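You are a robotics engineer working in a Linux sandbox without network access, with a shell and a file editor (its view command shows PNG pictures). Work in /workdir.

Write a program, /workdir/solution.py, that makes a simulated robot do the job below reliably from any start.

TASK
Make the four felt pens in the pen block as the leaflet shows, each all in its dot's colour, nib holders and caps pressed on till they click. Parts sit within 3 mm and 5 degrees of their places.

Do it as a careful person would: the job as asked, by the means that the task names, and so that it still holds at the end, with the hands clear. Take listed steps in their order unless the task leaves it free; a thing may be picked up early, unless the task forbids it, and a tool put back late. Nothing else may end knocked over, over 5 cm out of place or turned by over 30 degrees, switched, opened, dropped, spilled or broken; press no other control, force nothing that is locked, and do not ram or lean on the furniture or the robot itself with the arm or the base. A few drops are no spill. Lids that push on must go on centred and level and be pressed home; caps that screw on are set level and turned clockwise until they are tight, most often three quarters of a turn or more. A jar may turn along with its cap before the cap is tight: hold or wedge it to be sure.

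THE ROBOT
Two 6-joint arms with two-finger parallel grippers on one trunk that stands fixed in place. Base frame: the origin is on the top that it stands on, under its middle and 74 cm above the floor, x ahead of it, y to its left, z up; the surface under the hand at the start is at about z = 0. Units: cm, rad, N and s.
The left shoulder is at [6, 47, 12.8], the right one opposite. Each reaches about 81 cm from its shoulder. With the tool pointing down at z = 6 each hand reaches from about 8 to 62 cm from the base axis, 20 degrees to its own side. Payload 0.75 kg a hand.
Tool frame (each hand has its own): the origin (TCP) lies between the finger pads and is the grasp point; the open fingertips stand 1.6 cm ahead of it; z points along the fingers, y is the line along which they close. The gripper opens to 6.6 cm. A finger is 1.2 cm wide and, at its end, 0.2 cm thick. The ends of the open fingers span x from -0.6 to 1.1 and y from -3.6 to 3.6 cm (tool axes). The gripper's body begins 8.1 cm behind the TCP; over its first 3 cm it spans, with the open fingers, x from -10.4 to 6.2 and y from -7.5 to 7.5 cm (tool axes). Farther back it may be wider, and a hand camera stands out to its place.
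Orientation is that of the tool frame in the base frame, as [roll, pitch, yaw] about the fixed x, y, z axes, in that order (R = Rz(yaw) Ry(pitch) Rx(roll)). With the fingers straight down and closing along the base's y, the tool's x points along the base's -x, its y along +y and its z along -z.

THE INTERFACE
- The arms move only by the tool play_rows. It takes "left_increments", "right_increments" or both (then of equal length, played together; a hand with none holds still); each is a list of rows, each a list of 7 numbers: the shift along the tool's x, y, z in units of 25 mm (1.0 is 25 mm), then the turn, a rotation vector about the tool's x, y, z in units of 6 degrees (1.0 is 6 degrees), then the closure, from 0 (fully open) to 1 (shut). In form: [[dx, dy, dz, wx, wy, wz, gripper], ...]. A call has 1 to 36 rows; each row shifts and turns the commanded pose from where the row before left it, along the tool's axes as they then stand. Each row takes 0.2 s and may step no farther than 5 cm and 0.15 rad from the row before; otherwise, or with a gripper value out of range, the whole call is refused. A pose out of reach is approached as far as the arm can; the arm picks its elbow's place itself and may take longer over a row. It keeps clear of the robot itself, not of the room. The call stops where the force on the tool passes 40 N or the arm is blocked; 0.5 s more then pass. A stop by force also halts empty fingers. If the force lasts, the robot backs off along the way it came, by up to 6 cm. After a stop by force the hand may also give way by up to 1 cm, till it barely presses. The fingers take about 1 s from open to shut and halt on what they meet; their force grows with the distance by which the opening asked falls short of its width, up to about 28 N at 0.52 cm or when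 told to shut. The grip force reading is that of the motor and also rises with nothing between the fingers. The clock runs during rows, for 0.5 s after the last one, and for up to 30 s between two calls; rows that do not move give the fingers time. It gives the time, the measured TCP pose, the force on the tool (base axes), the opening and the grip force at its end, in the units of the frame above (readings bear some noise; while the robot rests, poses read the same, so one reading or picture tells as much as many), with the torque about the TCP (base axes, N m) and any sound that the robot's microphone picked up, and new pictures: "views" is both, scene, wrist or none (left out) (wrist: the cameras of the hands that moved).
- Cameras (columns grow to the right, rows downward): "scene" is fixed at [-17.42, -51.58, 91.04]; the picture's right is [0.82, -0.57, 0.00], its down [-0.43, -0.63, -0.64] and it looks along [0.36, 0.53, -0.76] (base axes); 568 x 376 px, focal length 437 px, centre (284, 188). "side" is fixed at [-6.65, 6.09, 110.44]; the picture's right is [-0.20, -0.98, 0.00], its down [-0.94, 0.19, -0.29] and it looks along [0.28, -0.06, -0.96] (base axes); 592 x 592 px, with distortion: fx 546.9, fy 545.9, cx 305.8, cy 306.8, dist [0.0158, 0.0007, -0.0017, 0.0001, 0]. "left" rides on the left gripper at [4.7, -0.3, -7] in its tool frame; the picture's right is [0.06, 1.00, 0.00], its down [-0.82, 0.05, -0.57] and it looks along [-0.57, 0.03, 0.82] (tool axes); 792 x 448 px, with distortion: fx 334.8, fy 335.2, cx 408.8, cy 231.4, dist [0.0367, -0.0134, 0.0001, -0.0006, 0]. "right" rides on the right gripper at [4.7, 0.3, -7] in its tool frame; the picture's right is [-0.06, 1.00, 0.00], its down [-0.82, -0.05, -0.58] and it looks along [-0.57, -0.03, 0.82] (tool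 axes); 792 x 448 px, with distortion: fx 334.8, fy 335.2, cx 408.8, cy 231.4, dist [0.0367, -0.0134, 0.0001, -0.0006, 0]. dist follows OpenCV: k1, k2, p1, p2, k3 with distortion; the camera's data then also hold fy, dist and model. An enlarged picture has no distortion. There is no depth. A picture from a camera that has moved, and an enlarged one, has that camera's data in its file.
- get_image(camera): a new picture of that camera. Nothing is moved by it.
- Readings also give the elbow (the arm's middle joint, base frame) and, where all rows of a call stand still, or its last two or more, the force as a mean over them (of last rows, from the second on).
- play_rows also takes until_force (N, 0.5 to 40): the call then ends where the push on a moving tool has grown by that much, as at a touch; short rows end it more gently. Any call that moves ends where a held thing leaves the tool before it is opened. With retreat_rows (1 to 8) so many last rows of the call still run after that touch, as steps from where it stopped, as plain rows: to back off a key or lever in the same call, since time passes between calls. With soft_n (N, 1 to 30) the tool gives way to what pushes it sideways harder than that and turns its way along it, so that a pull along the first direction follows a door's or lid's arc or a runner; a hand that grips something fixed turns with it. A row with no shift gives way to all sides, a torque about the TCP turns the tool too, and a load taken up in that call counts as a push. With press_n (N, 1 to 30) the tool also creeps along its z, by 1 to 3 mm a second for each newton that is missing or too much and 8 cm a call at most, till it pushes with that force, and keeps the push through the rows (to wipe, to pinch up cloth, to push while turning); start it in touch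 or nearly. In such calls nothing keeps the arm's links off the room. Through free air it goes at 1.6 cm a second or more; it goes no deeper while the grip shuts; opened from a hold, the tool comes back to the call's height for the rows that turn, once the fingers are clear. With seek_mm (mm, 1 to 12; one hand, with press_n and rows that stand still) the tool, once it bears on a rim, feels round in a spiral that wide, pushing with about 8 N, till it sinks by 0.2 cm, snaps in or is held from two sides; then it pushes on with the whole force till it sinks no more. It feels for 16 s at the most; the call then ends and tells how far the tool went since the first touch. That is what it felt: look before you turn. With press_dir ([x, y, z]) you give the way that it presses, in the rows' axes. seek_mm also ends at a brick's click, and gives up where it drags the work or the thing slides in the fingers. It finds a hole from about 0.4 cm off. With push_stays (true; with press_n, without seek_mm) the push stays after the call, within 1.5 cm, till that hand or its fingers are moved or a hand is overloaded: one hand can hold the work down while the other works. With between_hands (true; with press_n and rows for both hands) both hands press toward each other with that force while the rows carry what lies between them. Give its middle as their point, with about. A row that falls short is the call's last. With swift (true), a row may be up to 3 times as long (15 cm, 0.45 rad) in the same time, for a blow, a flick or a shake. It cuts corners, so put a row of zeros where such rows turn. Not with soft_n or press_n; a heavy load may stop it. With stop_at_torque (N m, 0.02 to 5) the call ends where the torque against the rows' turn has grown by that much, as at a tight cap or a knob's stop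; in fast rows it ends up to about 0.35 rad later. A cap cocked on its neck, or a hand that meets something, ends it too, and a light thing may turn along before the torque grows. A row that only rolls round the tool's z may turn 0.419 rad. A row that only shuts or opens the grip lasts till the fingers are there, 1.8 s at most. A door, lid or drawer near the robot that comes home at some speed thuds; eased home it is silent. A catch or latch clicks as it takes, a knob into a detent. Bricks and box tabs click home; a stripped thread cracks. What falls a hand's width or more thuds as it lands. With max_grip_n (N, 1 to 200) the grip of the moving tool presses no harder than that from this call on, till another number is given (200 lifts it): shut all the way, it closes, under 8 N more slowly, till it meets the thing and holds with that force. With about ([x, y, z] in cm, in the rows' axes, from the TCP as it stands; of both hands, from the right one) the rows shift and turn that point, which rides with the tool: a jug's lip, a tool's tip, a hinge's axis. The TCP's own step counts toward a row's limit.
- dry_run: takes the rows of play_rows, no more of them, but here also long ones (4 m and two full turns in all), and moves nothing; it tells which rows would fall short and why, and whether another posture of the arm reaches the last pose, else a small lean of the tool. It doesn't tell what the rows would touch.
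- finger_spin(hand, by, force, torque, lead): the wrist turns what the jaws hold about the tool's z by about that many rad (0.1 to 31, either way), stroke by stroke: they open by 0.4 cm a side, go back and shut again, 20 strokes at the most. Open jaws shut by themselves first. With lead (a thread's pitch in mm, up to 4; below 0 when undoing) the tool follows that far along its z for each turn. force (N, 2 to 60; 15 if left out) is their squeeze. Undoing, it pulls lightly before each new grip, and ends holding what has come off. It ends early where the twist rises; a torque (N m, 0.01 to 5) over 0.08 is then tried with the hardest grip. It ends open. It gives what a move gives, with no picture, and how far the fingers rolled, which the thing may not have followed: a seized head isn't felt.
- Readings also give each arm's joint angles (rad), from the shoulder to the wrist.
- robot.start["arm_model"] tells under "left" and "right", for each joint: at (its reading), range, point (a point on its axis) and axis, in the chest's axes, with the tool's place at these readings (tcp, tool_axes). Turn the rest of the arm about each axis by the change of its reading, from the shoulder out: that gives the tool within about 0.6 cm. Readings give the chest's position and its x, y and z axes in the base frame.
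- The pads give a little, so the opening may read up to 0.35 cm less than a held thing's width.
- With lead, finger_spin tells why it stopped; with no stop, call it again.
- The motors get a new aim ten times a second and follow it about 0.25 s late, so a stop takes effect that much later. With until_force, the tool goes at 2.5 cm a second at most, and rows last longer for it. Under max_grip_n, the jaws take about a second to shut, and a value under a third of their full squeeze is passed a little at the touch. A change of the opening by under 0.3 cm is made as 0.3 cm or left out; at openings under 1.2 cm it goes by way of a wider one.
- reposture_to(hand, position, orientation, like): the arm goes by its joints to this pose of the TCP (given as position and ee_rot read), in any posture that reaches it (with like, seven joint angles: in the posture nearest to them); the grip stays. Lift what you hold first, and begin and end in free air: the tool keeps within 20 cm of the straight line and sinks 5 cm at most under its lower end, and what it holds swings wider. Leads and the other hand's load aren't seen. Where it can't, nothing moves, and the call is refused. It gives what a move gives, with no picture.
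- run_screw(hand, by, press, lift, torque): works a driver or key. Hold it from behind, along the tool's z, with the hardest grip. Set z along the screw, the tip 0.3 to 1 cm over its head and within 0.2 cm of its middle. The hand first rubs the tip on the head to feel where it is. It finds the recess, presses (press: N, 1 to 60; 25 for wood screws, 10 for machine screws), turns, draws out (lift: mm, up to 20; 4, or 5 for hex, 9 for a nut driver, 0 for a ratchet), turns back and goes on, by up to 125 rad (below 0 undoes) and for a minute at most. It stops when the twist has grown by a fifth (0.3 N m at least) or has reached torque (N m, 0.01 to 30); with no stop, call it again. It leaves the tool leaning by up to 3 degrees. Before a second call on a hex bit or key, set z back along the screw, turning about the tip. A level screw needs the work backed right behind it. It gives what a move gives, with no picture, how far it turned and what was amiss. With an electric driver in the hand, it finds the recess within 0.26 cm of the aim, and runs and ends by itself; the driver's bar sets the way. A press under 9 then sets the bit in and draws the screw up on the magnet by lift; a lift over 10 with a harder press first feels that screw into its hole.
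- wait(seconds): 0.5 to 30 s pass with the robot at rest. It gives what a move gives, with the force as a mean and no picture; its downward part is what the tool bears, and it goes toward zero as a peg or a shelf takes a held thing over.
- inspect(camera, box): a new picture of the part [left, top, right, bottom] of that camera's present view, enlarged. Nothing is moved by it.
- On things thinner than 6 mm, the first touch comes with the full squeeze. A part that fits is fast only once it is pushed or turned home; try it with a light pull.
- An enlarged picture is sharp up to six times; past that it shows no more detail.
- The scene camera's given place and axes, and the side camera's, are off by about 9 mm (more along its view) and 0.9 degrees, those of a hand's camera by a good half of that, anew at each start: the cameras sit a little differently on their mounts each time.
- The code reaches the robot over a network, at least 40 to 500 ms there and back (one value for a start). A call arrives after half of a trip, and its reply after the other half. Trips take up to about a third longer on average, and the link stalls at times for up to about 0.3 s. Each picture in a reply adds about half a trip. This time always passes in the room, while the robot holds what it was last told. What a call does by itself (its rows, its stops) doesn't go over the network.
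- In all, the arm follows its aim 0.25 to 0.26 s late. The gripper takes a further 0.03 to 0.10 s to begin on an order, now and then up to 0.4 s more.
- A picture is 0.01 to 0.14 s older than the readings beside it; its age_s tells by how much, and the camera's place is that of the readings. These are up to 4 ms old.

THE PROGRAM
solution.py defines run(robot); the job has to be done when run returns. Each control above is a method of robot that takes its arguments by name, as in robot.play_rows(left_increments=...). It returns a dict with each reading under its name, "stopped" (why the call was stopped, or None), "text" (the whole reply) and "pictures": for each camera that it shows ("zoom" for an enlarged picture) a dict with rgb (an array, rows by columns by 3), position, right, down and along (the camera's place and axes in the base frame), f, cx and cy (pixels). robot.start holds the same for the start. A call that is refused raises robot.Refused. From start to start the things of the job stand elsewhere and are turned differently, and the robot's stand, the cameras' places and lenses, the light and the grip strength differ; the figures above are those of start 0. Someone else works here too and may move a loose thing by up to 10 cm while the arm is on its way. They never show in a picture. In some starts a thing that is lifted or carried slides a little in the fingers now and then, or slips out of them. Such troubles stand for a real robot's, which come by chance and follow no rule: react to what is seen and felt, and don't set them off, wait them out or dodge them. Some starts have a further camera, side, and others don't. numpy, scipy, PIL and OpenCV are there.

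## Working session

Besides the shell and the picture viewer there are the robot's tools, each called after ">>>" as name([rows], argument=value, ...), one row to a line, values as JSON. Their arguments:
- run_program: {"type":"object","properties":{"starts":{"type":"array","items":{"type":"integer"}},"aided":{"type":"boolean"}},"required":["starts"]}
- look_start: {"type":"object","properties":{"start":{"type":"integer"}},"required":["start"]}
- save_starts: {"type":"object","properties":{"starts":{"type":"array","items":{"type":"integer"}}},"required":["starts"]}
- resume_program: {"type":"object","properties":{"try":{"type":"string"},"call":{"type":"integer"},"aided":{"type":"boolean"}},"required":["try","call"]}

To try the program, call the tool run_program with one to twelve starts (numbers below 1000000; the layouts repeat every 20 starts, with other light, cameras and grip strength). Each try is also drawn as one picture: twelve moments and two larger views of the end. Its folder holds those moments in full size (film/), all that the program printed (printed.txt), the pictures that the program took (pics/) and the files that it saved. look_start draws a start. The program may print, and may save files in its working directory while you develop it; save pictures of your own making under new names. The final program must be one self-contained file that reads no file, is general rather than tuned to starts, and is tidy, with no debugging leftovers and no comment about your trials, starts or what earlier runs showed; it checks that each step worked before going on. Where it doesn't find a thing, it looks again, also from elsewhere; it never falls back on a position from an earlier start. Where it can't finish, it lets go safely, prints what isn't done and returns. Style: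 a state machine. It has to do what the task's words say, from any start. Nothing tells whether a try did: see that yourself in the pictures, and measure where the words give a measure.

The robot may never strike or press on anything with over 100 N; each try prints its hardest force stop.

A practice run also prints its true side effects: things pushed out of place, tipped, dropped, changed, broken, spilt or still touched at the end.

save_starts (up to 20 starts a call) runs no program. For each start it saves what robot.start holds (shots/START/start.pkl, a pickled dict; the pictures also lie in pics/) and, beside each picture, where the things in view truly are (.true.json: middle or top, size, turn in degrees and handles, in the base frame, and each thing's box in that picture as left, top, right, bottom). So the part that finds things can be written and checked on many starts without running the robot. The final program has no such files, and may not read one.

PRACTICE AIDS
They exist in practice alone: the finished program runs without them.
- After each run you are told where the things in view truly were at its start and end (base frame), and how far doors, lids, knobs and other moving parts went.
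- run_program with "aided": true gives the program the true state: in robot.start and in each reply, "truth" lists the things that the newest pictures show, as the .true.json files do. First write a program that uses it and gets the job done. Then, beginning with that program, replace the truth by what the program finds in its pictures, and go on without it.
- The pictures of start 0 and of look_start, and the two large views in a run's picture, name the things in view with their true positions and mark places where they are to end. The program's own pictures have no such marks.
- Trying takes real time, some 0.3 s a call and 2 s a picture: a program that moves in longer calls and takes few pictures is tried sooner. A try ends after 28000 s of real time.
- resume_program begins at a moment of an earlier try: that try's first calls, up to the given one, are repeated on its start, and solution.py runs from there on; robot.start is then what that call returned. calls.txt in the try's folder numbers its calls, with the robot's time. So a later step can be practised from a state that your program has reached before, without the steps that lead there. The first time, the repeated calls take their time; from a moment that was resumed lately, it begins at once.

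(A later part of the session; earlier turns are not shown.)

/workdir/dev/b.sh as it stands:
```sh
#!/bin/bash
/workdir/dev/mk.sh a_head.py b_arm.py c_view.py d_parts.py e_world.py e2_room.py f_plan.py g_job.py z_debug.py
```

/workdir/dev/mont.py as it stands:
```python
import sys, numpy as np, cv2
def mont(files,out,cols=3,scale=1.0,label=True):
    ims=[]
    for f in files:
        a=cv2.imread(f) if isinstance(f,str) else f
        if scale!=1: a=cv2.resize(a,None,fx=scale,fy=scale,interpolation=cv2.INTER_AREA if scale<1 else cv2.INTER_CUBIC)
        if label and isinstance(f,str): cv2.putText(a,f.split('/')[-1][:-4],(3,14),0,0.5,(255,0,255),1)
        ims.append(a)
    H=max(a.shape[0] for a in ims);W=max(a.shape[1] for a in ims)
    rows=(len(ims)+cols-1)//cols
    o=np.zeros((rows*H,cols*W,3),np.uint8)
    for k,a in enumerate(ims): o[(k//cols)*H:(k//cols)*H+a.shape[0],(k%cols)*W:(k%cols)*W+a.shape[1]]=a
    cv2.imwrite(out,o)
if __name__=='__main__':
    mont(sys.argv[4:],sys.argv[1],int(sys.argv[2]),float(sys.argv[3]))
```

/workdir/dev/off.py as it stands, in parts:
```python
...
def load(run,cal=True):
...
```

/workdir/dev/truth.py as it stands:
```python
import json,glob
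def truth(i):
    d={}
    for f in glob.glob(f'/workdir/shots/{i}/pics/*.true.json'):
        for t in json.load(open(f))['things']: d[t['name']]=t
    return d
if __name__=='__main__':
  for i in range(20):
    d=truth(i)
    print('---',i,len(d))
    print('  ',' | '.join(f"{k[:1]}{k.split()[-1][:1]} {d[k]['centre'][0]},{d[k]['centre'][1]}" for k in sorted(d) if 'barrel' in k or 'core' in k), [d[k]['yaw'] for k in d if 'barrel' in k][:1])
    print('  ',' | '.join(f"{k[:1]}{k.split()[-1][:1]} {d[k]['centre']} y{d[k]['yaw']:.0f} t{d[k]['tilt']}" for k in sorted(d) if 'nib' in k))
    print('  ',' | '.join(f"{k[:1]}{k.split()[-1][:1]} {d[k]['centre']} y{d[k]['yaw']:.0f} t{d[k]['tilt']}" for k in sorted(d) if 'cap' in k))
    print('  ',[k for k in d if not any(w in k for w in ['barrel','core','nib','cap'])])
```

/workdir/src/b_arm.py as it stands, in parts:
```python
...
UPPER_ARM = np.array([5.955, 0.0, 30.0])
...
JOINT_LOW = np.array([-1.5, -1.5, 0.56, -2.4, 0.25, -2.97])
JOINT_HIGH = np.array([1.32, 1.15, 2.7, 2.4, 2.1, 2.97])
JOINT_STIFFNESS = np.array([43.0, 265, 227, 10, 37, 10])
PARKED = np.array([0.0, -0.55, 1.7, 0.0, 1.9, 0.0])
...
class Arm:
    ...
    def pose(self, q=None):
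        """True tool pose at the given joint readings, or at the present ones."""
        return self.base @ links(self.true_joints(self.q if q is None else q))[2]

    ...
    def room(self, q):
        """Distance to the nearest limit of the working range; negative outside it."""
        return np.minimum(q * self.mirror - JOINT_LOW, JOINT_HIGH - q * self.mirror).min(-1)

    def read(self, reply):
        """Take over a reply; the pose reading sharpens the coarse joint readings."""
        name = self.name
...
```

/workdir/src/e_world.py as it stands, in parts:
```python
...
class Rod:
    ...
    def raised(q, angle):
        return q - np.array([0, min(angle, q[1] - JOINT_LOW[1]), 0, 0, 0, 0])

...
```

```bash
cd /workdir; cat src/e_world.py src/e2_room.py src/f_plan.py src/g_job.py src/z_debug.py
```

```text
# ---------------------------------------------------------------- clearance and paths

def filled(low, high, radius=0.9):
    """Spheres (x, y, z, radius) that fill a box."""
    inset = 0.6 * radius
    axes = [np.linspace(a + inset, b - inset, int((b - a - 2 * inset) / (1.6 * radius)) + 2)
            for a, b in zip(low, high)]
    return np.pad(np.stack(grid(*axes), 1), ((0, 0), (0, 1)), constant_values=radius)


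HAND_BODY = np.vstack([
    filled([-2.2, -7.6, -10.1], [1.9, 7.6, -7.4]),
    filled([-3.9, -2.6, -13.5], [3.0, 2.6, -8.9], 1.6),
    filled([-11.5, -2.4, -14.0], [-6.2, 2.4, -10.1], 1.2),
    [[-5.2, 0, -12.4, 2.0], [5.1, 0, -8.25, 1.35], [3.0, 0, -8.6, 0.9]],
    [[0, 0, z, 3.6] for z in (-15.0, -17.5, -20.0)]])


def hand_spheres(opening, load=None):
    """The hand, and what it holds, as spheres in the tool frame."""
    spheres = [HAND_BODY] if load is None else [HAND_BODY, load]
    for z in (TIP, 1.1, 0.5, -0.3, -1.2, -2.3, -3.7, -5.3, -6.5):
        corners = finger_slice(z, opening)
        points = np.vstack([corners, (corners[:2] + corners[2:]) / 2])
        spheres += [np.c_[points * [1, side, 1], np.full(6, 0.04 * (TIP - z))] for side in (1, -1)]
    return np.vstack(spheres)


class Box:
    def __init__(self, pose, low, high):
        self.floor = high[2] <= BOARD_TOP
        self.pose = pose @ frame(origin=np.add(low, high) / 2)
        self.half = np.subtract(high, low) / 2

    def distance(self, points):
        beyond = np.abs((points - self.pose[:3, 3]) @ self.pose[:3, :3]) - self.half
        return length(np.maximum(beyond, 0)) + np.minimum(beyond.max(-1), 0)


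class Rod:
    def __init__(self, foot, axis, height, radius):
        self.foot, self.axis, self.height, self.radius = np.array(foot), axis, height, radius

    def distance(self, points):
        away = points - self.foot
        along = away @ self.axis
        across = np.sqrt(np.maximum((away * away).sum(-1) - along**2, 0)) - self.radius
        along = np.abs(along - self.height / 2) - self.height / 2
        return (np.hypot(np.maximum(along, 0), np.maximum(across, 0))
                + np.minimum(np.maximum(along, across), 0))


def clearance(obstacles, poses, spheres, enough=6.0):
    """Smallest gap between the spheres and the obstacles, for each pose, up to a cap."""
    points = apply(poses, spheres[:, :3])
    gap = np.full(len(poses), enough)
    reach = (length(spheres[:, :3] - [0, 0, -8]) + spheres[:, 3]).max()
    middles = apply(poses, [0, 0, -8.0])
    for obstacle in obstacles:
        near = obstacle.distance(middles) - reach < gap
        if near.any():
            gap[near] = np.minimum(gap[near],
                                   (obstacle.distance(points[near]) - spheres[:, 3]).min(1))
    return gap


def find_path(arm, goal, obstacles, spheres):
    """Corners of a clear path in joint space, as short and plain as possible."""
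    ends = clearance(obstacles, arm.pose(np.array([arm.q, goal])), spheres)

    def clear(corners):
        path = polyline([arm.q] + corners, 0.025)
        poses = arm.pose(path)
        gone = np.r_[0, np.cumsum(np.abs(np.diff(path, axis=0)).max(1))]
        needed = np.minimum(ends[0] + 4 * gone, ends[1] + 4 * (gone[-1] - gone))
        needed = np.minimum(needed, 3.0) - 0.15
        return (clearance(obstacles, poses, spheres, 3.0) >= needed).all()

    def raised(q, angle):
        return q - np.array([0, min(angle, q[1] - JOINT_LOW[1]), 0, 0, 0, 0])

    detours = [[]] + [[raised(arm.q, a), raised(goal, b)]
                      for a, b in sorted(itertools.product((0, 0.12, 0.25, 0.5), repeat=2),
                                         key=sum)[1:]]
    for a, b in itertools.product((0.1, 0.3), repeat=2):
        folded = [np.r_[q[0], PARKED[1:3], q[3:]] for q in (arm.q, goal)]
        detours.append([raised(arm.q, a), *folded, raised(goal, b)])
    for detour in detours:
        if clear(detour + [goal]):
            return detour + [goal]
    return None


def viewpoints(arm, target, distance, obstacles, spheres, rolls=(0, np.pi), gap=3.0):
    """Reachable joint readings that show a point from a distance, and their lines of sight."""
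    rotations = hand_rotation(*grid(np.arange(24) * np.pi / 12, np.radians([0, 15, 30, 45, 60]),
                                    rolls))
    sight = apply(arm.mount, distance * unit(np.array([0, -0.17, 1])))
    poses = frame(rotations, target - rotations @ sight)
    q = arm.solve(poses)
    good = arm.room(q) > 0.03
    q, poses = q[good], poses[good]
    good = clearance(obstacles, poses, spheres, gap) >= gap
    return q[good], unit(target - apply(poses[good], arm.mount[:3, 3]))




# ---------------------------------------------------------------- the room

def level_pose(place):
    return frame(turn(2, place[2]), [place[0], place[1], 0])


def border(half_x, half_y):
    """Points round a level rectangle."""
    x, y = grid(np.linspace(-half_x, half_x, 8), np.linspace(-half_y, half_y, 12))
    return np.c_[x, y, 0 * x][(np.abs(x) == half_x) | (np.abs(y) == half_y)]


def table_chart(views):
    """Where the bare, greenish table top shows; each camera has its own colour cast."""
    def greenness(view):
        return cv2.GaussianBlur(-chroma(view.rgb)[0], (0, 0), 1.0)

    usual = {}
    for view in views:
        values = greenness(view)[view.clear > 0]
        usual.setdefault(view.arm, []).append(np.percentile(values[values < 0.3], 72))
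    return Chart(views, 0.0, lambda view: np.abs(greenness(view) - 0.04
                                                 - np.median(usual[view.arm])) < 0.09, True)


class Room:
    """What stands on and round the table besides the parts."""

    LATTICE = np.stack(grid([-3.5, 3.5], [-7.5, -2.5, 2.5, 7.5], [0.0]), 1)

    def __init__(self, arms):
        self.fixed = [Box(frame(), [-50, -150, -9], [150, 150, 0]),
                      Rod([0, 0, 0], UP, 90, 4.0), Rod([0, 0, 0], UP, 12, 6.0)]
        for arm in arms:
            foot = arm.base[:3, 3] * [1, 1, 0]
            self.fixed += [Rod(foot, UP, 2.5, 10.8), Rod(foot, UP, 18, 7.5)]
        self.block = self.mat = self.rack = self.leaflet = self.walls = self.chart = None

    def map(self, views):
        """Find rack, mat, leaflet and walls by the patches of table that they cover."""
        chart = self.chart = table_chart(views)
        x, y = self.block[:2]

        def board(guess):
            place, score = chart.place(border(7.4, 11.4), border(5.8, 9.8), guess, (17, 17, 0.75), 1)
            return place if score > 0.55 else None

        self.rack, self.mat = board((x, y + 31, 0)), board((x, y - 33, 0))
        if self.mat is not None:
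            steep = [view for view in views if length(view.eye[:2] - self.mat[:2]) < view.eye[2]]
            pegs = Chart(steep, PEG_TOP, lambda view: woody(view.rgb), False)
            around = (self.LATTICE[:, None] + 1.1 * circle(6)).reshape(-1, 3)
            place, score = pegs.place(self.LATTICE, around, self.mat, (0.8, 0.8, 0.1), 0.2)
            self.mat = place if score > 0.15 else self.mat
        inner, outer = border(4, 20.2) + [4.8, 0, 0], border(5, 21.8) + [4.2, 0, 0]
        place, score = chart.place(outer[outer[:, 0] < 8], inner, (x + 19, y - 2, 0),
                                   (12, 16, 0.45), 1)
        self.leaflet = place if score > 0.55 else None
        bare = chart.values > 0.5
        far, side = bare.sum(0) * chart.CELL > 12, bare.sum(1) * chart.CELL > 12
        self.walls = chart.X[far].max(), chart.Y[side].min()

    def leaflet_solid(self):
        face = level_pose(self.leaflet) @ frame(turn(1, LEAFLET_LEAN))
        return Box(face, [-0.3, -21.3, -5], [17, 21.3, 31])

    def obstacles(self):
        """Solids for all of this; generous ones for what has not been found yet."""
        solids = list(self.fixed)
        y = -5.0 if self.block is None else self.block[1]
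        if self.block is not None:
            block = level_pose(self.block[[0, 1, 3]])
            solids += [Box(block, [-3.9, -10.3, 0], [2.5, 10.3, BLOCK_TOP]),
                       Box(block, [-4.6, -10.8, 0], [4.0, 10.8, 0.9])]
        if self.rack is None:
            solids.append(Box(frame(), [14, y + 14, 0], [44, y + 55, 11]))
        else:
            solids.append(Box(level_pose(self.rack), [-6.6, -10.6, 0], [6.6, 10.6, RACK_TOP]))
        if self.mat is None:
            solids.append(Box(frame(), [8, y - 60, 0], [44, y + 20, 5]))
        else:
            mat = level_pose(self.mat)
            solids.append(Box(mat, [-7, -10.7, 0], [7, 10.7, BOARD_TOP]))
            solids += [Rod(foot, UP, PEG_TOP, 0.6) for foot in apply(mat, self.LATTICE)]
        if self.leaflet is None:
            solids.append(Box(frame(turn(1, LEAFLET_LEAN), [41, 0, 0]), [0, -60, -9], [20, 50, 32]))
        else:
            solids.append(self.leaflet_solid())
        far, side = self.walls or (66, y - 66)
        return solids + [Box(frame(), [far - 1, -150, 0], [150, 150, 150]),
                         Box(frame(), [-50, -150, 0], [150, side + 1, 150])]

    def height_at(self, point):
        """Height of the level surface that a thing lying at this point rests on."""
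        for place, top in ((self.rack, RACK_TOP), (self.mat, BOARD_TOP)):
            if place is not None:
                if (np.abs(apply(inverse(level_pose(place)), point)[:2]) < (6.6, 10.5)).all():
                    return top
        return 0.0


# ---------------------------------------------------------------- grasps

GRIP_HEIGHTS = {"barrel": (7.0,), "core": (8.9,), "holder": (1.15, 0.85), "cap": (2.3, 1.6, 3.0)}
SPARE_OPENING = 1.0


class Grasp:
    """A hold on a part: the tool's pose in the part's frame, leaning about the closing line."""

    def __init__(self, height, lean, roll, cost):
        rotation = hand_rotation(0.0, np.radians(lean), roll)
        self.pose = frame(rotation, height * UP - GRIP_DEPTH * rotation[:, 2])
        self.height, self.lean, self.roll, self.cost = height, lean, roll, cost


def grasps(arm, part):
    """Holds worth trying; the hand camera has to see the part's lower end in each."""
    for rank, height in enumerate(GRIP_HEIGHTS[part.kind]):
        for lean, roll in itertools.product((0, 15, 25, 35, 45, 55, 65, 90), (0, np.pi)):
            grasp = Grasp(height, lean, roll, 0.3 * rank + (lean / 50) ** 2)
            eye = apply(grasp.pose, arm.mount[:3, 3])
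            grasp.cost += 2.5 * (1 - unit(eye)[2])
            _, y, z = apply(inverse(grasp.pose @ arm.mount), np.zeros(3))
            if (lean or not roll) and arm.lens["cy"] + arm.lens["f"] * y / z > 20:
                yield grasp


def poses_for(arm, part, holds, obstacles, rise):
    """The best tool pose for each hold of a resting part, and its cost (infinite if none)."""
    headings = np.radians(np.arange(0, 360, 10) if part.upright else [0, -8, 8])
    poses = part.pose @ frame(turn(2, headings)) @ np.array([hold.pose for hold in holds])[:, None]
    way = np.array([poses, shifted(poses, -4 * poses[..., :3, 2]), shifted(poses, rise * UP)])
    q = arm.solve(way)
    room = arm.room(q).min(0)
    cost = np.where((room > 0.03) & (np.ptp(q, axis=0).max(-1) < 0.8),
                    0.15 / (np.abs(room) + 0.1) + 0.5 * np.abs(np.sin(q[0, ..., 3])), np.inf)
    if not part.upright:
        cost += 3 * np.abs(headings)
    good = np.isfinite(cost)
    if good.any():
        spheres = hand_spheres(2 * part.radius + SPARE_OPENING)
        floors = [solid for solid in obstacles if getattr(solid, "floor", False)]
        others = [solid for solid in obstacles if solid not in floors]
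        gap = np.min([clearance(others, pose[good], spheres, 2.0) for pose in way], 0)
        gap[clearance(floors, poses[good], spheres, 1.0) < -0.05] = -1
        cost[good] += np.where(gap > -0.25, 0.25 / (np.maximum(gap, 0) + 0.1) - 10 * np.minimum(gap, 0), np.inf)
    best = cost.argmin(1)
    return poses[np.arange(len(holds)), best], cost.min(1)


# ---------------------------------------------------------------- the job

# Where to look from: arm, place relative to the block, distance and line of sight.
STATIONS = [("left", (0, 31), 34, (0.4, 0.2, -1)), ("left", (0, 31), 34, (-0.1, -0.3, -1)),
            ("left", (14, 12), 34, (0.5, -0.1, -1)),
            ("right", (14, -12), 36, (0.4, 0.1, -1)), ("right", (-8, -20), 36, (0, 0, -1)),
            ("right", (0, -34), 32, (0.3, 0.2, -1)), ("right", (0, -42), 36, (-0.1, 0, -1)),
            ("right", (18, -38), 36, (0.4, 0, -1)),
            ("left", (0, 35), 30, (0.5, -0.3, -1)), ("left", (-12, 10), 34, (0, -0.3, -1)),
            ("right", (8, -55), 36, (0.2, -0.3, -1)), ("right", (22, -50), 36, (0.5, -0.2, -1)),
            ("right", (-12, -5), 34, (0, 0.3, -1)), ("right", (8, 0), 30, (0, 0.3, -1)),
            ("right", (22, -25), 34, (0.3, 0.3, -1)), ("right", (-8, -45), 34, (-0.3, 0, -1)),
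            ("left", (0, 22), 32, (0.1, -0.5, -1)), ("left", (15, 35), 36, (0.3, 0, -1))]
FIRST_STATIONS = 8

# Height of each part's lower end over the barrel's, and of the rim that it first has to pass.
SEAT = {"barrel": 0.0, "core": 0.2, "holder": 8.1, "cap": 9.68}
MOUTH = {"barrel": 3.0, "core": 8.9, "holder": 10.0, "cap": 12.58}
BARREL_FOOT = 1.0


class Job:
    def __init__(self, robot):
        self.arms = {name: Arm(robot, name) for name in ("left", "right")}
        self.room = Room(self.arms.values())
        self.dots = None
        self.views = []
        self.loose, self.seated = {}, {}
        self.arm = self.part = self.hold = self.in_hand = None

    # ---- moving about

    def parts(self):
        return list(self.loose.values()) + list(self.seated.values())

    def obstacles(self, arm, without=()):
        other, = (other for other in self.arms.values() if other is not arm)
        hand = other.pose(PARKED)
        return (self.room.obstacles() + [Rod(hand[:3, 3], -hand[:3, 2], 25, 12)]
                + [part for part in self.parts() if part not in without])

    def spheres(self, arm):
        if self.in_hand is None or arm is not self.arm:
            return hand_spheres(arm.opening)
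        load = self.part.spheres()
        return hand_spheres(arm.opening, np.c_[apply(self.in_hand, load[:, :3]), load[:, 3]])

    def travel(self, arm, goal):
        """Take an arm to joint readings along a clear path, the other arm waiting at its side."""
        for other in self.arms.values():
            if other is not arm and goal is not PARKED and np.abs(other.q - PARKED).max() > 0.1:
                self.travel(other, PARKED)
        path = find_path(arm, goal, self.obstacles(arm), self.spheres(arm))
        if path is None:
            raise Setback(f"the {arm.name} arm has no clear path")
        arm.sweep(path)

    def look_at(self, arm, target, distance, sight):
        q, lines = viewpoints(arm, np.array(target, float), distance, self.obstacles(arm),
                              self.spheres(arm))
        if not len(q):
            return None
        cost = (np.arccos(np.clip(lines @ unit(np.array(sight, float)), -1, 1))
< truncated lines 323-342 >
...block is not None:
                return self.calibrate
        raise Setback("the pen block is not to be seen")

    def calibrate(self):
        """Look at the block from many sides to learn where hands and cameras truly are."""
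        views = []
        for arm in self.arms.values():
            target = apply(block_pose(self.room.block), [-1.2, 0, 0])
            q, lines = viewpoints(arm, target, 26, self.obstacles(arm), self.spheres(arm),
                                  np.arange(8) * np.pi / 4, 4.0)
            q = q[(lines[:, 2] < -0.7) & (np.abs(q[:, 3]) < 1.8)]
            chosen = [q[np.argmin(np.abs(q[:, 3:] - [0, 1.2, 0]).sum(1))]]
            while len(chosen) < 8:
                apart = length((q[:, None] - np.array(chosen)) * [2, 1.5, 1.5, 1, 1, 0.5]).min(1)
                chosen.append(q[np.argmax(apart)])
            own = []
            while chosen:
                self.travel(arm, chosen.pop(np.argmin([np.abs(c - arm.q).max() for c in chosen])))
                own.append(arm.look())
            arm.fingertips = find_fingertips(own)
            views += own
        for _ in range(3):
            self.room.block, count = calibrate_on_block(views, self.room.block)
        if count < 11:
            raise Setback("the arms could not be calibrated")
        self.views += views
        for view in self.views:
            view.update()
        self.dots = read_dots(views, self.room.block)
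        return self.survey

    def missing(self):
        return [key for key in itertools.product(KINDS, COLOURS)
                if key not in self.loose and key not in self.seated]

    def allowed(self, view, pixel):
        """Whether a patch of colour may be a part, rather than a dot or a print on the leaflet."""
        dots = apply(block_pose(self.room.block), BLOCK_MARKS[:4])
        if length(dots - view.ground(pixel, BLOCK_TOP)).min() < 0.7:
            return False
        line = np.linspace(view.eye, view.ground(pixel, 2.0), 30)
        return self.room.leaflet is None or self.room.leaflet_solid().distance(line).min() > 0

    def search(self, views):
        """Look for the missing parts in some views, and check them against all."""
        for view, colour in itertools.product(views, COLOURS):
            kinds = [kind for kind in KINDS if (kind, colour) in self.missing()]
            found = [confirm(part, self.views, self.parts())
                     for part in candidates(view, colour, kinds, self.parts(), self.allowed)]
            for part, agreement in sorted(found, key=lambda pair: -pair[1]):
                apart = all(other.distance(part.middle) > 0.3 for other in self.parts())
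                if agreement > 0.62 and apart and (part.kind, colour) in self.missing():
                    self.loose[part.kind, colour] = part

    def survey(self):
        """Look over the table until the fixtures and all parts are found."""
        for station in sorted(STATIONS[:FIRST_STATIONS], key=lambda s: s[0] == "left"):
            self.visit(station)
        self.room.map(self.views)
        self.search(self.views[::-1])
        for station in STATIONS[FIRST_STATIONS:]:
            if self.missing():
                self.visit(station)
                self.search(self.views[-1:])
        return self.choose

    def pen(self, colour):
        """Pose of the barrel in its hole, as it stands or is to stand."""
        if ("barrel", colour) in self.seated:
            return self.seated["barrel", colour].pose
        hole = apply(block_pose(self.room.block), BLOCK_MARKS[4 + self.dots.index(colour)])
        return frame(origin=hole - MOUTH["barrel"] * UP)

    def seat(self, part):
        return part.copy(self.pen(part.colour) @ frame(origin=SEAT[part.kind] * UP))

    def own_pen(self, part):
        return [other for other in self.seated.values() if other.colour == part.colour]

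    def plan(self, part):
        """Cheapest way to carry a part straight to its seat: cost, arm, hold and both tool poses."""
        plans = []
        for arm in self.arms.values():
            holds = list(grasps(arm, part))
            picks, costs = poses_for(arm, part, holds, self.obstacles(arm, [part]), 4.0)
            if np.isfinite(costs).any():
                obstacles = self.obstacles(arm, [part] + self.own_pen(part))
                places, more = poses_for(arm, self.seat(part), holds, obstacles,
                                         MOUTH[part.kind] - SEAT[part.kind] + 1.5)
                costs += more + [hold.cost for hold in holds]
                best = np.argmin(costs)
                plans.append((costs[best], arm, holds[best], picks[best], places[best]))
        return min(plans, key=lambda plan: plan[0], default=(np.inf,))

    def choose(self):
        """Take the next part in the leaflet's order, the pens farthest from its arm first."""
        for kind in KINDS:
            for colour in self.dots[::-1] if kind in ("barrel", "core") else self.dots:
                if (kind, colour) in self.loose:
                    self.part = self.loose[kind, colour]
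                    cost, *plan = self.plan(self.part)
                    if not np.isfinite(cost):
                        print("no plan for", self.part)
                        del self.loose[kind, colour]
                        continue
                    self.arm, self.hold, self.pick_pose, self.place_pose = plan
                    return self.pick
        return None

    def pick(self):
        """Measure the part from two distances, grip it and lift it."""
        arm, part = self.arm, self.part
        grip = inverse(part.pose) @ self.pick_pose
        doubt = (0.4, 0.4, 0.15, 0.03, 0.03) if part.upright else (0.15, 0.4, 0.4, 0.1, 0.06)
        known, views = part.pose, []
        for back in (6.0, 2.5):
            pose = part.pose @ grip @ frame(origin=-back * UP)
            if views:
                arm.grip(2 * part.radius + SPARE_OPENING)
                arm.glide(pose)
            else:
                self.travel(arm, arm.solve(pose))
            views.append(arm.look(part.ends))
            part.pose = known
            agreement = refine(part, views, doubt, self.parts(), 0.6, sunk(part))
            note("pick", part, agreement, part.middle - part.copy(known).middle, part.axis)
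            if agreement < 0.5:
                raise Setback(f"the {part} is not where it was")
        arm.settle(part.pose @ grip, GRIP_DEPTH * UP, 0.12)
        before = arm.pose()
        arm.grip(0.0)
        arm.send([arm.aim] * 2)
        note("grip", arm.opening, twist(part.pose @ grip, before)[:3], twist(before, arm.pose())[:3])
        if abs(arm.opening + 0.17 - 2 * part.radius) > 0.4:
            raise Setback(f"the {part} is not in the fingers")
        self.in_hand = frame(inverse(grip)[:3, :3], (inverse(before) @ part.pose)[:3, 3])
        self.in_hand[1, 3] = 0
        del self.loose[part.kind, part.colour]
        arm.glide(shifted(arm.pose(), 4.0 * (part.axis if part.upright else UP)), force=0)
        return self.place

    def measure_held(self, view, doubt):
        held = self.part.copy(view.tool @ self.in_hand)
        agreement = refine(held, [view], doubt, (), 0.5, pivot=self.hold.height)
        change = twist(inverse(self.in_hand) @ self.in_hand, inverse(self.in_hand) @ inverse(view.tool) @ held.pose)
        note("held", agreement, change)
        self.in_hand = inverse(view.tool) @ held.pose
        return held

    def over(self, pen, height):
        """Tool pose that holds the part's lower end on the pen's axis, at a height."""
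        planned = self.place_pose @ self.in_hand
        tilt = np.cross(planned[:3, 2], pen[:3, 2])
        wanted = frame(from_rotvec(tilt) @ planned[:3, :3], apply(pen, height * UP))
        return wanted @ inverse(self.in_hand)

    def lookouts(self, pen, mouth):
        """Two tool poses beside a pen from which the camera sees its mouth past the held part."""
        arm, part = self.arm, self.part
        offsets = np.vstack([radius * circle(12) for radius in (2.0, 3.0, 4.0)])
        poses = shifted(self.over(pen, mouth + 1.5), offsets)
        ring = apply(pen, 1.2 * circle(12) + (mouth - 1.0 * (part.kind != "barrel")) * UP)
        merit = -0.05 * length(offsets)
        for index, pose in enumerate(poses):
            camera = pose @ arm.mount
            local = apply(inverse(camera), ring)
            rows = arm.lens["cy"] + arm.lens["f"] * local[:, 1] / local[:, 2]
            free = np.isinf(part.copy(pose @ self.in_hand).hits(camera[:3, 3], ring)[0])
            merit[index] += np.mean(free & (rows > 15) & (rows < 175))
        merit[clearance(self.obstacles(arm), poses, self.spheres(arm)) < 0.7] -= 5
        merit[arm.room(arm.solve(poses)) < 0.0] -= 5
        first = np.argmax(merit)
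        second = np.argmax(merit + 0.15 * np.minimum(length(offsets - offsets[first]), 4))
        note("lookouts", offsets[first], merit[first], offsets[second], merit[second])
        return poses[first], poses[second]

    def measure_pen(self, views, pen, held):
        if self.part.kind == "barrel":
            block, shifts = block_pose(self.room.block), []
            for view in views:
                indices, pixels = trace_marks(view, block)
                if indices:
                    shifts.append(view.ground(pixels, block[2, 3]) - apply(block, BLOCK_MARKS[indices]))
            note("marks", *shifts)
            return shifted(pen, np.vstack(shifts).mean(0)) if shifts else pen
        barrel = self.seated["barrel", self.part.colour].copy()
        top = barrel if self.part.kind != "cap" else self.seated["holder", self.part.colour].copy()
        others = [part for part in self.parts() if (part.kind, part.colour) != (top.kind, top.colour)]
        before = top.pose
        agreement = refine(top, views, (0.3, 0.3, 0.15, 0.02, 0.02), others, 0.5, BLOCK_TOP + 0.2,
                           pivot=top.height if top is barrel else 1.0)
        note("pen", agreement, twist(before, top.pose))
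        return top.pose @ frame(origin=-SEAT[top.kind] * UP)

    def place(self):
        """Measure the held part and its pen, and feed the part in."""
        arm, part = self.arm, self.part
        pen, mouth = self.pen(part.colour), MOUTH[part.kind]
        views = []
        for pose in self.lookouts(pen, mouth):
            if views:
                arm.glide(pose)
            else:
                self.travel(arm, arm.solve(pose))
            ends = apply(arm.pose() @ self.in_hand, [[0, 0, 0], [0, 0, part.height]])
            views.append(arm.look(np.vstack([ends, apply(pen, [[0, 0, mouth], [0, 0, mouth - 3]])])))
            held = self.measure_held(views[-1], (0.1, 0.05, 0.3, 0.02, 0.08))
        pen = self.measure_pen(views, pen, held)
        arm.glide(self.over(pen, mouth + 1.5))
        tip = self.in_hand[:3, 3]
        rim = {"holder": 8.9, "cap": 10.6}.get(part.kind, mouth)
        for attempt in range(6):
            arm.settle(self.over(pen, rim + 0.4), tip, (0.07, 0.07, 0.25))
            note("above", apply(inverse(pen), apply(arm.pose(), tip)) - rim * UP)
            if attempt == 0:
                arm.look(apply(pen, [[0, 0, rim]]))
            text = arm.glide(self.over(pen, rim - 0.8), 0.3, force=0)
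            reached = apply(inverse(pen), apply(arm.pose(), tip)) - rim * UP
            note("down", reached, text if "click" in text else "")
            if reached[2] < -0.4:
                break
            arm.look(apply(pen, [[0, 0, rim]]))
        goal = SEAT[part.kind] + (1.0 if part.kind == "core" else 0.0)
        arm.glide(self.over(pen, goal), 0.7, force=0)
        note("seat", apply(inverse(pen), apply(arm.pose(), tip)) - goal * UP)
        if part.kind in ("holder", "cap"):
            for force in (3, 7, 12, 17, 22, 28):
                text = arm.follow(np.tile(arm.solve(self.over(pen, goal)), (4, 1)), force)
                note("press", force, apply(inverse(pen), apply(arm.pose(), tip)) - goal * UP, arm.opening, text[text.find("force"):][:60], "click" in text and text[text.find("click") - 60:][:120])
                if "click" in text:
                    break
            arm.follow(np.tile(arm.q, (3, 1)), 0)
        arm.grip(2 * part.radius + SPARE_OPENING)
        self.in_hand = None
        self.seated[part.kind, part.colour] = part.copy(pen @ frame(origin=SEAT[part.kind] * UP))
        arm.glide(arm.pose() @ frame(origin=-4 * UP))
        arm.look(self.seated[part.kind, part.colour].ends)
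        arm.grip(FULL_OPENING)
        return self.choose

    def run(self):
        state = self.prepare
        while state:
            state = state()
        for arm in self.arms.values():
            self.travel(arm, PARKED)


def run(robot):
    job = Job(robot)
    try:
        job.run()
    except Setback as setback:
        print(setback)
    finally:
        dump(job)


# ---- development aids
import pickle, time
np.set_printoptions(precision=2, suppress=True, linewidth=200, floatmode='fixed')
VIEWS, MOVES, NOTES, JOB = [], [], open('notes.txt', 'w'), []
def note(*words):
    print('v%d' % (len(VIEWS) - 1), *[('%.2f' % w if isinstance(w, (float, np.floating)) else w) for w in words], file=NOTES, flush=True)
_view_init = View.__init__
def _init(self, arm, picture):
    _view_init(self, arm, picture)
    j = JOB[0]
    VIEWS.append(dict(name=arm.name, q=arm.q.copy(), opening=arm.opening, tag=STATE[0],
                      picture={k: v for k, v in picture.items() if k != 'rgb'},
                      parts=[(p.kind, p.colour, p.pose) for p in j.parts()], in_hand=j.in_hand,
                      part=j.part and (j.part.kind, j.part.colour)))
View.__init__ = _init
_send = Arm.send
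def _send2(self, aims, **options):
    q0 = self.q
    out = _send(self, aims, **options)
    MOVES.append(dict(name=self.name, q0=q0, q=self.q, aims=joints_for(inverse(self.base) @ np.array(aims)), sense=self.lag.sense.copy(), state=self.lag.state.copy(), out=out, v=len(VIEWS)))
    if out[1]: note('STOP', out[1])
    return out
Arm.send = _send2
STATE = ['']
def _wrap(name):
    f = getattr(Job, name)
    def g(self):
        STATE[0] = name
        if not JOB: JOB.append(self)
        note('==', name, self.part if name not in ('choose', 'survey') else '', 'cpu %.0f' % time.process_time(),
             '%s lean %d roll %d h %.1f' % (self.arm.name, self.hold.lean, self.hold.roll, self.hold.height) if name == 'pick' else '')
        return f(self)
    setattr(Job, name, g)
for _n in ('prepare', 'calibrate', 'survey', 'choose', 'pick', 'place', 'press', 'check', 'lay_down', 'recover', 'finish'):
    if hasattr(Job, _n): _wrap(_n)
def dump(job):
    r = job.room
    pickle.dump(dict(views=VIEWS, block=r.block, room=(r.rack, r.mat, r.leaflet, r.walls), moves=MOVES,
                     cal=[a.calibration for a in job.arms.values()], start=dict(job.arms['left'].robot.start)), open('log.pkl', 'wb'))
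    note('cpu', time.process_time())
```

```bash
cd /workdir; sed -n 58,95p src/g_job.py; cat dev/mk.sh; dev/b.sh; python3 -c "import solution"; ls runs
```

```text
        arm.sweep(path)

    def look_at(self, arm, target, distance, sight):
        q, lines = viewpoints(arm, np.array(target, float), distance, self.obstacles(arm),
                              self.spheres(arm))
        if not len(q):
            return None
        cost = (np.arccos(np.clip(lines @ unit(np.array(sight, float)), -1, 1))
                + 0.06 * np.abs(q - arm.q).sum(1) + 0.08 * np.abs(q[:, 3]))
        self.travel(arm, q[np.argmin(cost)])
        self.views.append(arm.look())
        return self.views[-1]

    def visit(self, station):
        name, place, distance, sight = station
        self.look_at(self.arms[name], np.r_[self.room.block[:2] + place, 2], distance, sight)

    # ---- states

    def prepare(self):
        """Raise both arms and find the block."""
        for arm in self.arms.values():
            arm.sweep([np.r_[arm.q[0], PARKED[1:3], arm.q[3:]], PARKED])
            arm.anchor()
        for name, y in (("left", -2), ("right", -8), ("left", 8), ("right", -18)):
            view = self.look_at(self.arms[name], [30, y, 4], 37, [0.4, 0, -1])
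            self.room.block = view and find_block(view, (30, -5, 0), (14, 26, 0.3))
            if self.room.block is not None:
                return self.calibrate
        raise Setback("the pen block is not to be seen")

    def calibrate(self):
        """Look at the block from many sides to learn where hands and cameras truly are."""
        views = []
        for arm in self.arms.values():
            target = apply(block_pose(self.room.block), [-1.2, 0, 0])
            q, lines = viewpoints(arm, target, 26, self.obstacles(arm), self.spheres(arm),
                                  np.arange(8) * np.pi / 4, 4.0)
#!/bin/bash
cd /workdir/src && cat "$@" > ../solution.py && python3 -m py_compile ../solution.py && wc -l ../solution.py
1533 ../solution.py
002_start0
003_start0
004_start0
005_start1
005_start13
005_start4
005_start9
006_start1
006_start13
006_start4
006_start9
007_start0
008_start0
008_start11
008_start19
009_start0
009_start13
009_start31
009_start6
010_start0
```

>>> run_program(starts=[0])

```text
start 0: the program ran to its end; ended at 101 s after 45 calls; force stops 0; side effects: none; picture: runs/011_start0/film.png
truly, at the start (base frame, cm): red pen barrel middle [30.2, 34.3, 5.3], turned -82.0 degrees; red ink core middle [22.6, 38.3, 5.7], turned -82.0 degrees; yellow pen barrel middle [28.8, 44.2, 5.3], turned -82.0 degrees; yellow ink core middle [23.9, 28.4, 5.7], turned -82.0 degrees; green pen barrel middle [30.9, 29.4, 5.3], turned -82.0 degrees; green ink core middle [21.9, 43.3, 5.7], turned -82.0 degrees; blue pen barrel middle [29.5, 39.3, 5.3], turned -82.0 degrees; blue ink core middle [23.3, 33.4, 5.7], turned -82.0 degrees; red nib holder middle [35.1, -10.6, 0.9], turned 151.0 degrees; red jumbo cap middle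 [15.3, -13.4, 1.1], turned 97.0 degrees; yellow nib holder middle [23.8, -22.9, 1.6], turned 100.0 degrees; yellow jumbo cap middle [32.6, -33.9, 1.8], turned 0.0 degrees; green nib holder middle [23.5, -30.5, 3.1], turned -90.0 degrees; green jumbo cap middle [30.5, -25.5, 2.8], turned -90.0 degrees; blue nib holder middle [33.6, 10.3, 0.8], turned 147.0 degrees; blue jumbo cap middle [37.6, -18.1, 1.1], turned 57.0 degrees
truly, at the end (base frame, cm): red pen barrel middle [30.2, 34.3, 5.3], turned -82.0 degrees; red ink core middle [22.6, 38.3, 5.7], turned -82.0 degrees; yellow pen barrel middle [28.8, 44.2, 5.3], turned -82.0 degrees; yellow ink core middle [23.9, 28.4, 5.7], turned -82.0 degrees; green pen barrel middle [30.9, 29.4, 5.3], turned -82.0 degrees; green ink core middle [21.9, 43.3, 5.7], turned -82.0 degrees; blue pen barrel middle [29.5, 39.3, 5.3], turned -82.0 degrees; blue ink core middle [23.3, 33.4, 5.7], turned -82.0 degrees; red nib holder middle [35.1, -10.6, 0.9], turned 151.0 degrees; red jumbo cap middle [15.3, -13.4, 1.1], turned 97.0 degrees; yellow nib holder middle [23.8, -22.9, 1.6], turned 100.0 degrees; yellow jumbo cap middle [32.6, -33.9, 1.8], turned 0.0 degrees; green nib holder middle [23.5, -30.5, 3.1], turned -90.0 degrees; green jumbo cap middle [30.5, -25.5, 2.8], turned -90.0 degrees; blue nib holder middle [33.6, 10.3, 0.8], turned 147.0 degrees; blue jumbo cap middle [37.6, -18.1, 1.1], turned 57.0 degrees
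the right arm stopped: stopped in row 5 (right hand): the arm was blocked (upper arm on something outside); the commanded pose is now the measured one
```

View /workdir/runs/011_start0/film.png

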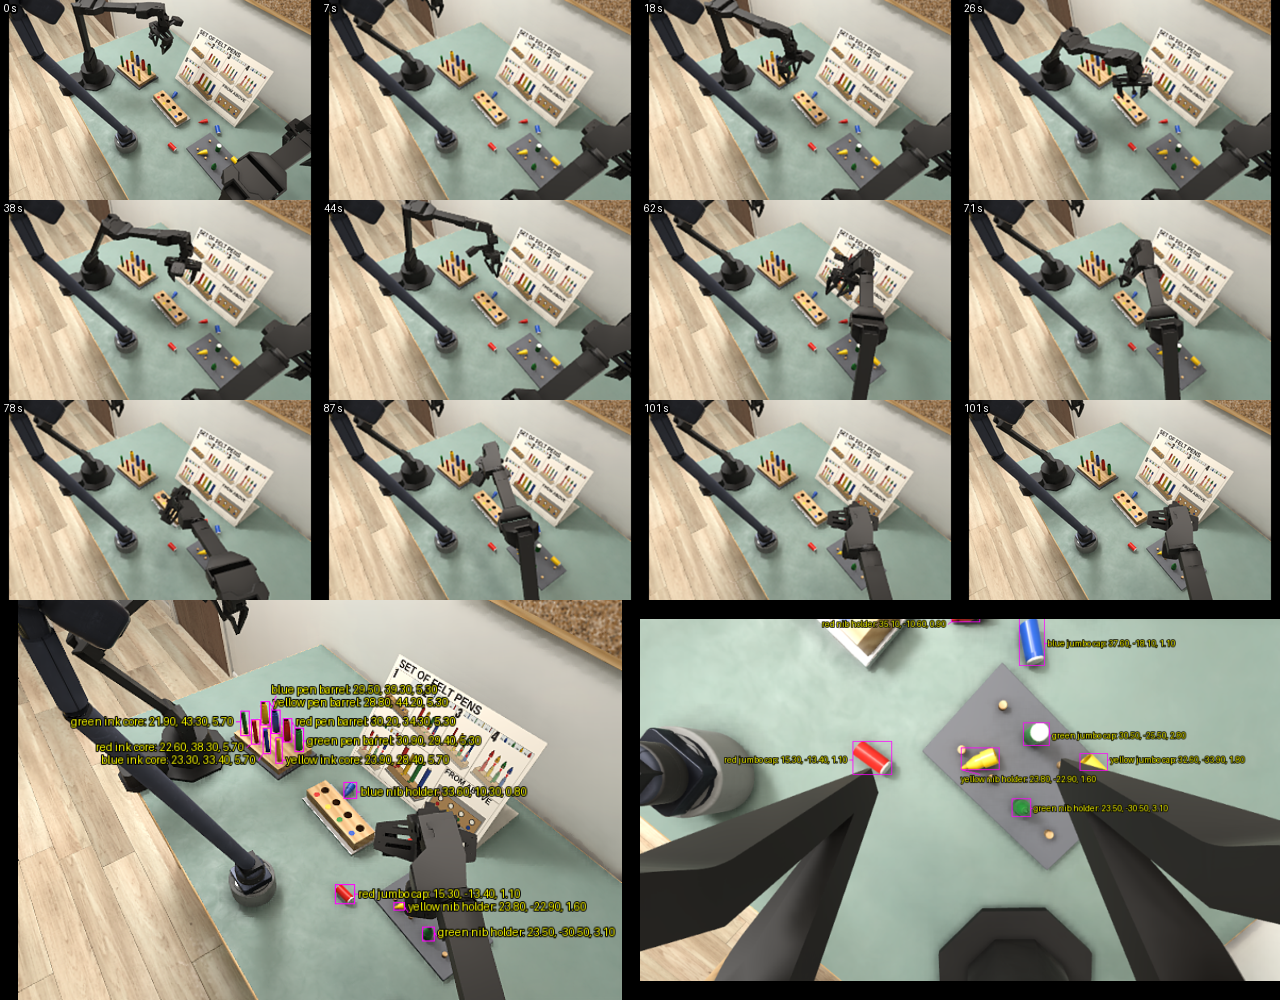

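```bash
cd /workdir; cat runs/011_start0/notes.txt; tail -8 runs/011_start0/calls.txt | cut -c1-200; cat dev/off.py; python3 - <<'E'
import pickle,numpy as np
np.set_printoptions(precision=2,suppress=True)
l=pickle.load(open('runs/011_start0/log.pkl','rb'))
for m in l['moves'][-6:]: print(m['name'],m['q0'],m['q'],m['aims'][-1],m['out'][1])
print(l['moves'][-1]['aims'])
print(l['moves'][-1]['out'][0])
print(l['block'],l['room'])
E
```

```text
v-1 == prepare None cpu 0 
v0 == calibrate None cpu 1 
v16 == survey  cpu 5 
v18 STOP stopped in row 5 (right hand): the arm was blocked (upper arm on something outside); the commanded pose is now the measured one
v18 cpu 5.00
38 87.0 s inspect
39 89.3 s play_rows
40 89.6 s inspect
41 96.1 s play_rows
42 96.4 s inspect
43 99.0 s play_rows
44 99.3 s inspect
45 101.2 s play_rows
import sys,pickle,glob,cv2,numpy as np
sys.path.insert(0,'/workdir');sys.path.insert(0,'/workdir/dev')
import os;os.chdir("/tmp")
import solution as S
S.View.__init__=getattr(S,"_view_init",S.View.__init__)
from mont import mont
from truth import truth
class R0:
    def __init__(s,start): s.start=start
def load(run,cal=True):
    L=pickle.load(open(run+'/log.pkl','rb'))
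    r=R0(L['start']);arms={h:S.Arm(r,h) for h in('left','right')}
    if cal:
        for a,c in zip(arms.values(),L['cal']): a.calibrate(c)
    files=sorted(glob.glob(run+'/pics/*_zoom.png'),key=lambda f:int(f.split('/')[-1].split('_')[0]));V=[]
    for m,f in zip(L['views'],files):
        a=arms[m['name']];a.q=m['q'];a.opening=m['opening'];raw=cv2.imread(f)
        v=S.View(a,dict(m['picture'],rgb=raw[...,::-1]));v.tag=m['tag'];v.file=f;v.raw=raw;v.meta=m;V.append(v)
    return L,arms,V
right [0.79 0.24 1.6  0.8  1.01 2.55] [ 1.28 -0.1   2.01  0.05  0.44  2.29] [ 1.29 -0.12  2.01  0.04  0.44  2.3 ] None
right [ 1.28 -0.1   2.01  0.05  0.44  2.29] [ 1.26  0.64  0.67 -0.23  1.68 -2.18] [ 1.26  0.64  0.65 -0.23  1.69 -2.18] None
right [ 1.26  0.64  0.67 -0.23  1.68 -2.18] [ 0.85  0.35  1.34  0.46  1.19 -2.67] [ 0.85  0.31  1.34  0.48  1.18 -2.67] None
right [ 0.85  0.35  1.34  0.46  1.19 -2.67] [ 1.27 -0.03  1.66 -0.78  1.1  -1.94] [ 1.28 -0.06  1.66 -0.79  1.1  -1.94] None
right [ 1.27 -0.03  1.66 -0.78  1.1  -1.94] [ 1.28 -0.49  1.92 -0.18  1.19 -2.88] [ 1.28 -0.5   1.92 -0.18  1.19 -2.88] None
right [ 1.28 -0.49  1.92 -0.18  1.19 -2.88] [ 1.11 -0.55  2.05 -0.22  1.17 -2.81] [ 0.88 -0.72  2.18 -0.25  1.15 -2.74] stopped in row 5 (right hand): the arm was blocked (upper arm on something outside); the commanded pose is now the measured one
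[[ 1.24 -0.52  1.94 -0.19  1.18 -2.86]
 [ 1.16 -0.57  2.   -0.2   1.17 -2.83]
 [ 1.07 -0.62  2.05 -0.22  1.17 -2.81]
 [ 0.98 -0.66  2.11 -0.23  1.16 -2.78]
 [ 0.91 -0.7   2.16 -0.25  1.15 -2.75]
 [ 0.88 -0.72  2.18 -0.25  1.15 -2.74]
 [ 0.88 -0.72  2.18 -0.25  1.15 -2.74]]
clock: 101.2
left_position: [24.54, 47.02, 34.15]
left_ee_rot: [-3.14, 0.106, -3.133]
left_wrist_force: [1.2, -0.4, 0.0]
left_torque: [-0.01, 0.01, 0.01]
left_gripper_width: 6.59
left_grasp_force: 0.1
left_joint angles: [-0.002, -0.557, 0.0, 1.695, 0.0, 1.899, 0.005]
left_elbow: [-4.8, 47.01, 41.42]
right_position: [22.08, -23.23, 26.41]
right_ee_rot: [3.079, -0.517, 0.834]
right_wrist_force: [2.9, -2.8, -1.2]
right_torque: [-0.01, 0.12, -0.01]
right_gripper_width: 6.59
right_grasp_force: 0.1
right_joint angles: [1.114, -0.55, 0.0, 2.046, -0.216, 1.169, -2.81]
right_elbow: [1.29, -56.51, 41.51]
right joints allow a turn about the tool's z of: [5.76, -0.175]
the right upper arm leant on something, up to 34 N
chest position: [-0.0, -0.02, 12.79]
chest axes: [[1.0, -0.0001, 0.0001], [0.0001, 1.0, -0.0001], [-0.0001, 0.0001, 1.0]]
stops so far: 1
stopped in row 5 (right hand): the arm was blocked (upper arm on something outside); the commanded pose is now the measured one
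[27.13  4.82  4.12  0.  ] (None, None, None, None)
```

```bash
cd /workdir; python3 - <<'E'
import re
p='src/b_arm.py';s=open(p).read()
s=s.replace('''        """Distance to the nearest limit of the working range; negative outside it."""
        return np.minimum(q * self.mirror - JOINT_LOW, JOINT_HIGH - q * self.mirror).min(-1)
''','''        """Distance to the nearest limit of the working range; negative outside it."""
        q = q * self.mirror
        swing = ELBOW_SWING / UPPER_ARM[2] + np.sin(q[..., 0]) * np.sin(q[..., 1])
        return np.minimum(np.minimum(q - JOINT_LOW, JOINT_HIGH - q).min(-1), swing)
''')
s=s.replace('''JOINT_STIFFNESS =''','''ELBOW_SWING = 12.5
JOINT_STIFFNESS =''')
open(p,'w').write(s)
p='src/e_world.py';s=open(p).read()
s=s.replace('''        poses = arm.pose(path)
        gone =''','''        if arm.room(path).min() < min(arm.room(path[[0, -1]]).min(), 0) - 0.01:
            return False
        poses = arm.pose(path)
        gone =''')
s=s.replace('''    for a, b in itertools.product((0.1, 0.3), repeat=2):
        folded = [np.r_[q[0], PARKED[1:3], q[3:]] for q in (arm.q, goal)]
        detours.append([raised(arm.q, a), *folded, raised(goal, b)])
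''','''    for a, b in itertools.product((0.0, 0.1, 0.3), repeat=2):
        folded = [np.r_[q[0], -0.4, 1.5, q[3:]] for q in (arm.q, goal)]
        detours.append([raised(arm.q, a), *folded, raised(goal, b)])
''')
s=s.replace('''        return q - np.array([0, min(angle, q[1] - JOINT_LOW[1]), 0, 0, 0, 0])
''','''        back = np.clip(q[1] + 0.4, 0, angle)
        return q - np.array([0, back, angle - back, 0, 0, 0])
''')
open(p,'w').write(s)
E
grep -n "arm.sweep(\[np.r_" src/g_job.py; python3 - <<'E'
import pickle,glob
for f in sorted(glob.glob('/workdir/shots/*/start.pkl')):
    s=pickle.load(open(f,'rb'));print(f.split('/')[-2],s['left_joint angles'][:2],s['right_joint angles'][:2])
E
dev/b.sh
```

```text
80:            arm.sweep([np.r_[arm.q[0], PARKED[1:3], arm.q[3:]], PARKED])
0 [0.686, 0.026] [-0.003, -0.068]
1 [0.92, 0.384] [0.899, 0.234]
10 [0.93, 0.449] [0.89, 0.19]
11 [0.939, 0.456] [0.881, 0.136]
12 [0.941, 0.469] [0.86, 0.012]
13 [0.887, 0.173] [0.934, 0.429]
14 [0.883, 0.155] [0.909, 0.314]
15 [0.724, 0.183] [0.941, 0.482]
16 [0.869, 0.075] [0.925, 0.38]
17 [1.096, 0.654] [0.284, 0.052]
18 [0.932, 0.426] [0.674, -0.01]
19 [0.002, -0.045] [-0.01, -0.161]
2 [0.902, 0.26] [0.902, 0.26]
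3 [0.862, 0.052] [-0.002, -0.037]
4 [0.878, 0.141] [0.927, 0.396]
5 [0.974, 0.691] [0.136, 0.061]
6 [0.714, 0.145] [0.904, 0.283]
7 [0.869, 0.101] [0.958, 0.576]
8 [0.703, 0.103] [0.951, 0.532]
9 [0.866, 0.033] [1.059, 0.328]
1539 ../solution.py
```

>>> run_program(starts=[0])

```text
start 0: the program ran to its end; ended at 174 s after 82 calls; force stops 0; side effects: none; picture: runs/012_start0/film.png
truly, at the start (base frame, cm): red pen barrel middle [30.2, 34.3, 5.3], turned -82.0 degrees; red ink core middle [22.6, 38.3, 5.7], turned -82.0 degrees; yellow pen barrel middle [28.8, 44.2, 5.3], turned -82.0 degrees; yellow ink core middle [23.9, 28.4, 5.7], turned -82.0 degrees; green pen barrel middle [30.9, 29.4, 5.3], turned -82.0 degrees; green ink core middle [21.9, 43.3, 5.7], turned -82.0 degrees; blue pen barrel middle [29.5, 39.3, 5.3], turned -82.0 degrees; blue ink core middle [23.3, 33.4, 5.7], turned -82.0 degrees; red nib holder middle [35.1, -10.6, 0.9], turned 151.0 degrees; red jumbo cap middle [15.3, -13.4, 1.1], turned 97.0 degrees; yellow nib holder middle [23.8, -22.9, 1.6], turned 100.0 degrees; yellow jumbo cap middle [32.6, -33.9, 1.8], turned 0.0 degrees; green nib holder middle [23.5, -30.5, 3.1], turned -90.0 degrees; green jumbo cap middle [30.5, -25.5, 2.8], turned -90.0 degrees; blue nib holder middle [33.6, 10.3, 0.8], turned 147.0 degrees; blue jumbo cap middle [37.6, -18.1, 1.1], turned 57.0 degrees
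truly, at the end (base frame, cm): red pen barrel middle [30.2, 34.3, 5.3], turned -82.0 degrees; red ink core middle [22.6, 38.3, 5.7], turned -82.0 degrees; yellow pen barrel middle [28.8, 44.2, 5.3], turned -82.0 degrees; yellow ink core middle [23.9, 28.4, 5.7], turned -82.0 degrees; green pen barrel middle [30.9, 29.4, 5.3], turned -82.0 degrees; green ink core middle [21.9, 43.3, 5.7], turned -82.0 degrees; blue pen barrel middle [27.3, -2.7, 5.5], turned -13.0 degrees; blue ink core middle [23.3, 33.4, 5.7], turned -82.0 degrees; red nib holder middle [35.1, -10.6, 0.9], turned 151.0 degrees; red jumbo cap middle [15.3, -13.4, 1.1], turned 97.0 degrees; yellow nib holder middle [23.8, -22.9, 1.6], turned 100.0 degrees; yellow jumbo cap middle [32.6, -33.9, 1.8], turned 0.0 degrees; green nib holder middle [23.5, -30.5, 3.1], turned -90.0 degrees; green jumbo cap middle [30.5, -25.5, 2.8], turned -90.0 degrees; blue nib holder middle [33.6, 10.3, 0.8], turned 147.0 degrees; blue jumbo cap middle [37.6, -18.1, 1.1], turned 57.0 degrees
the green barrel is not where it was
```

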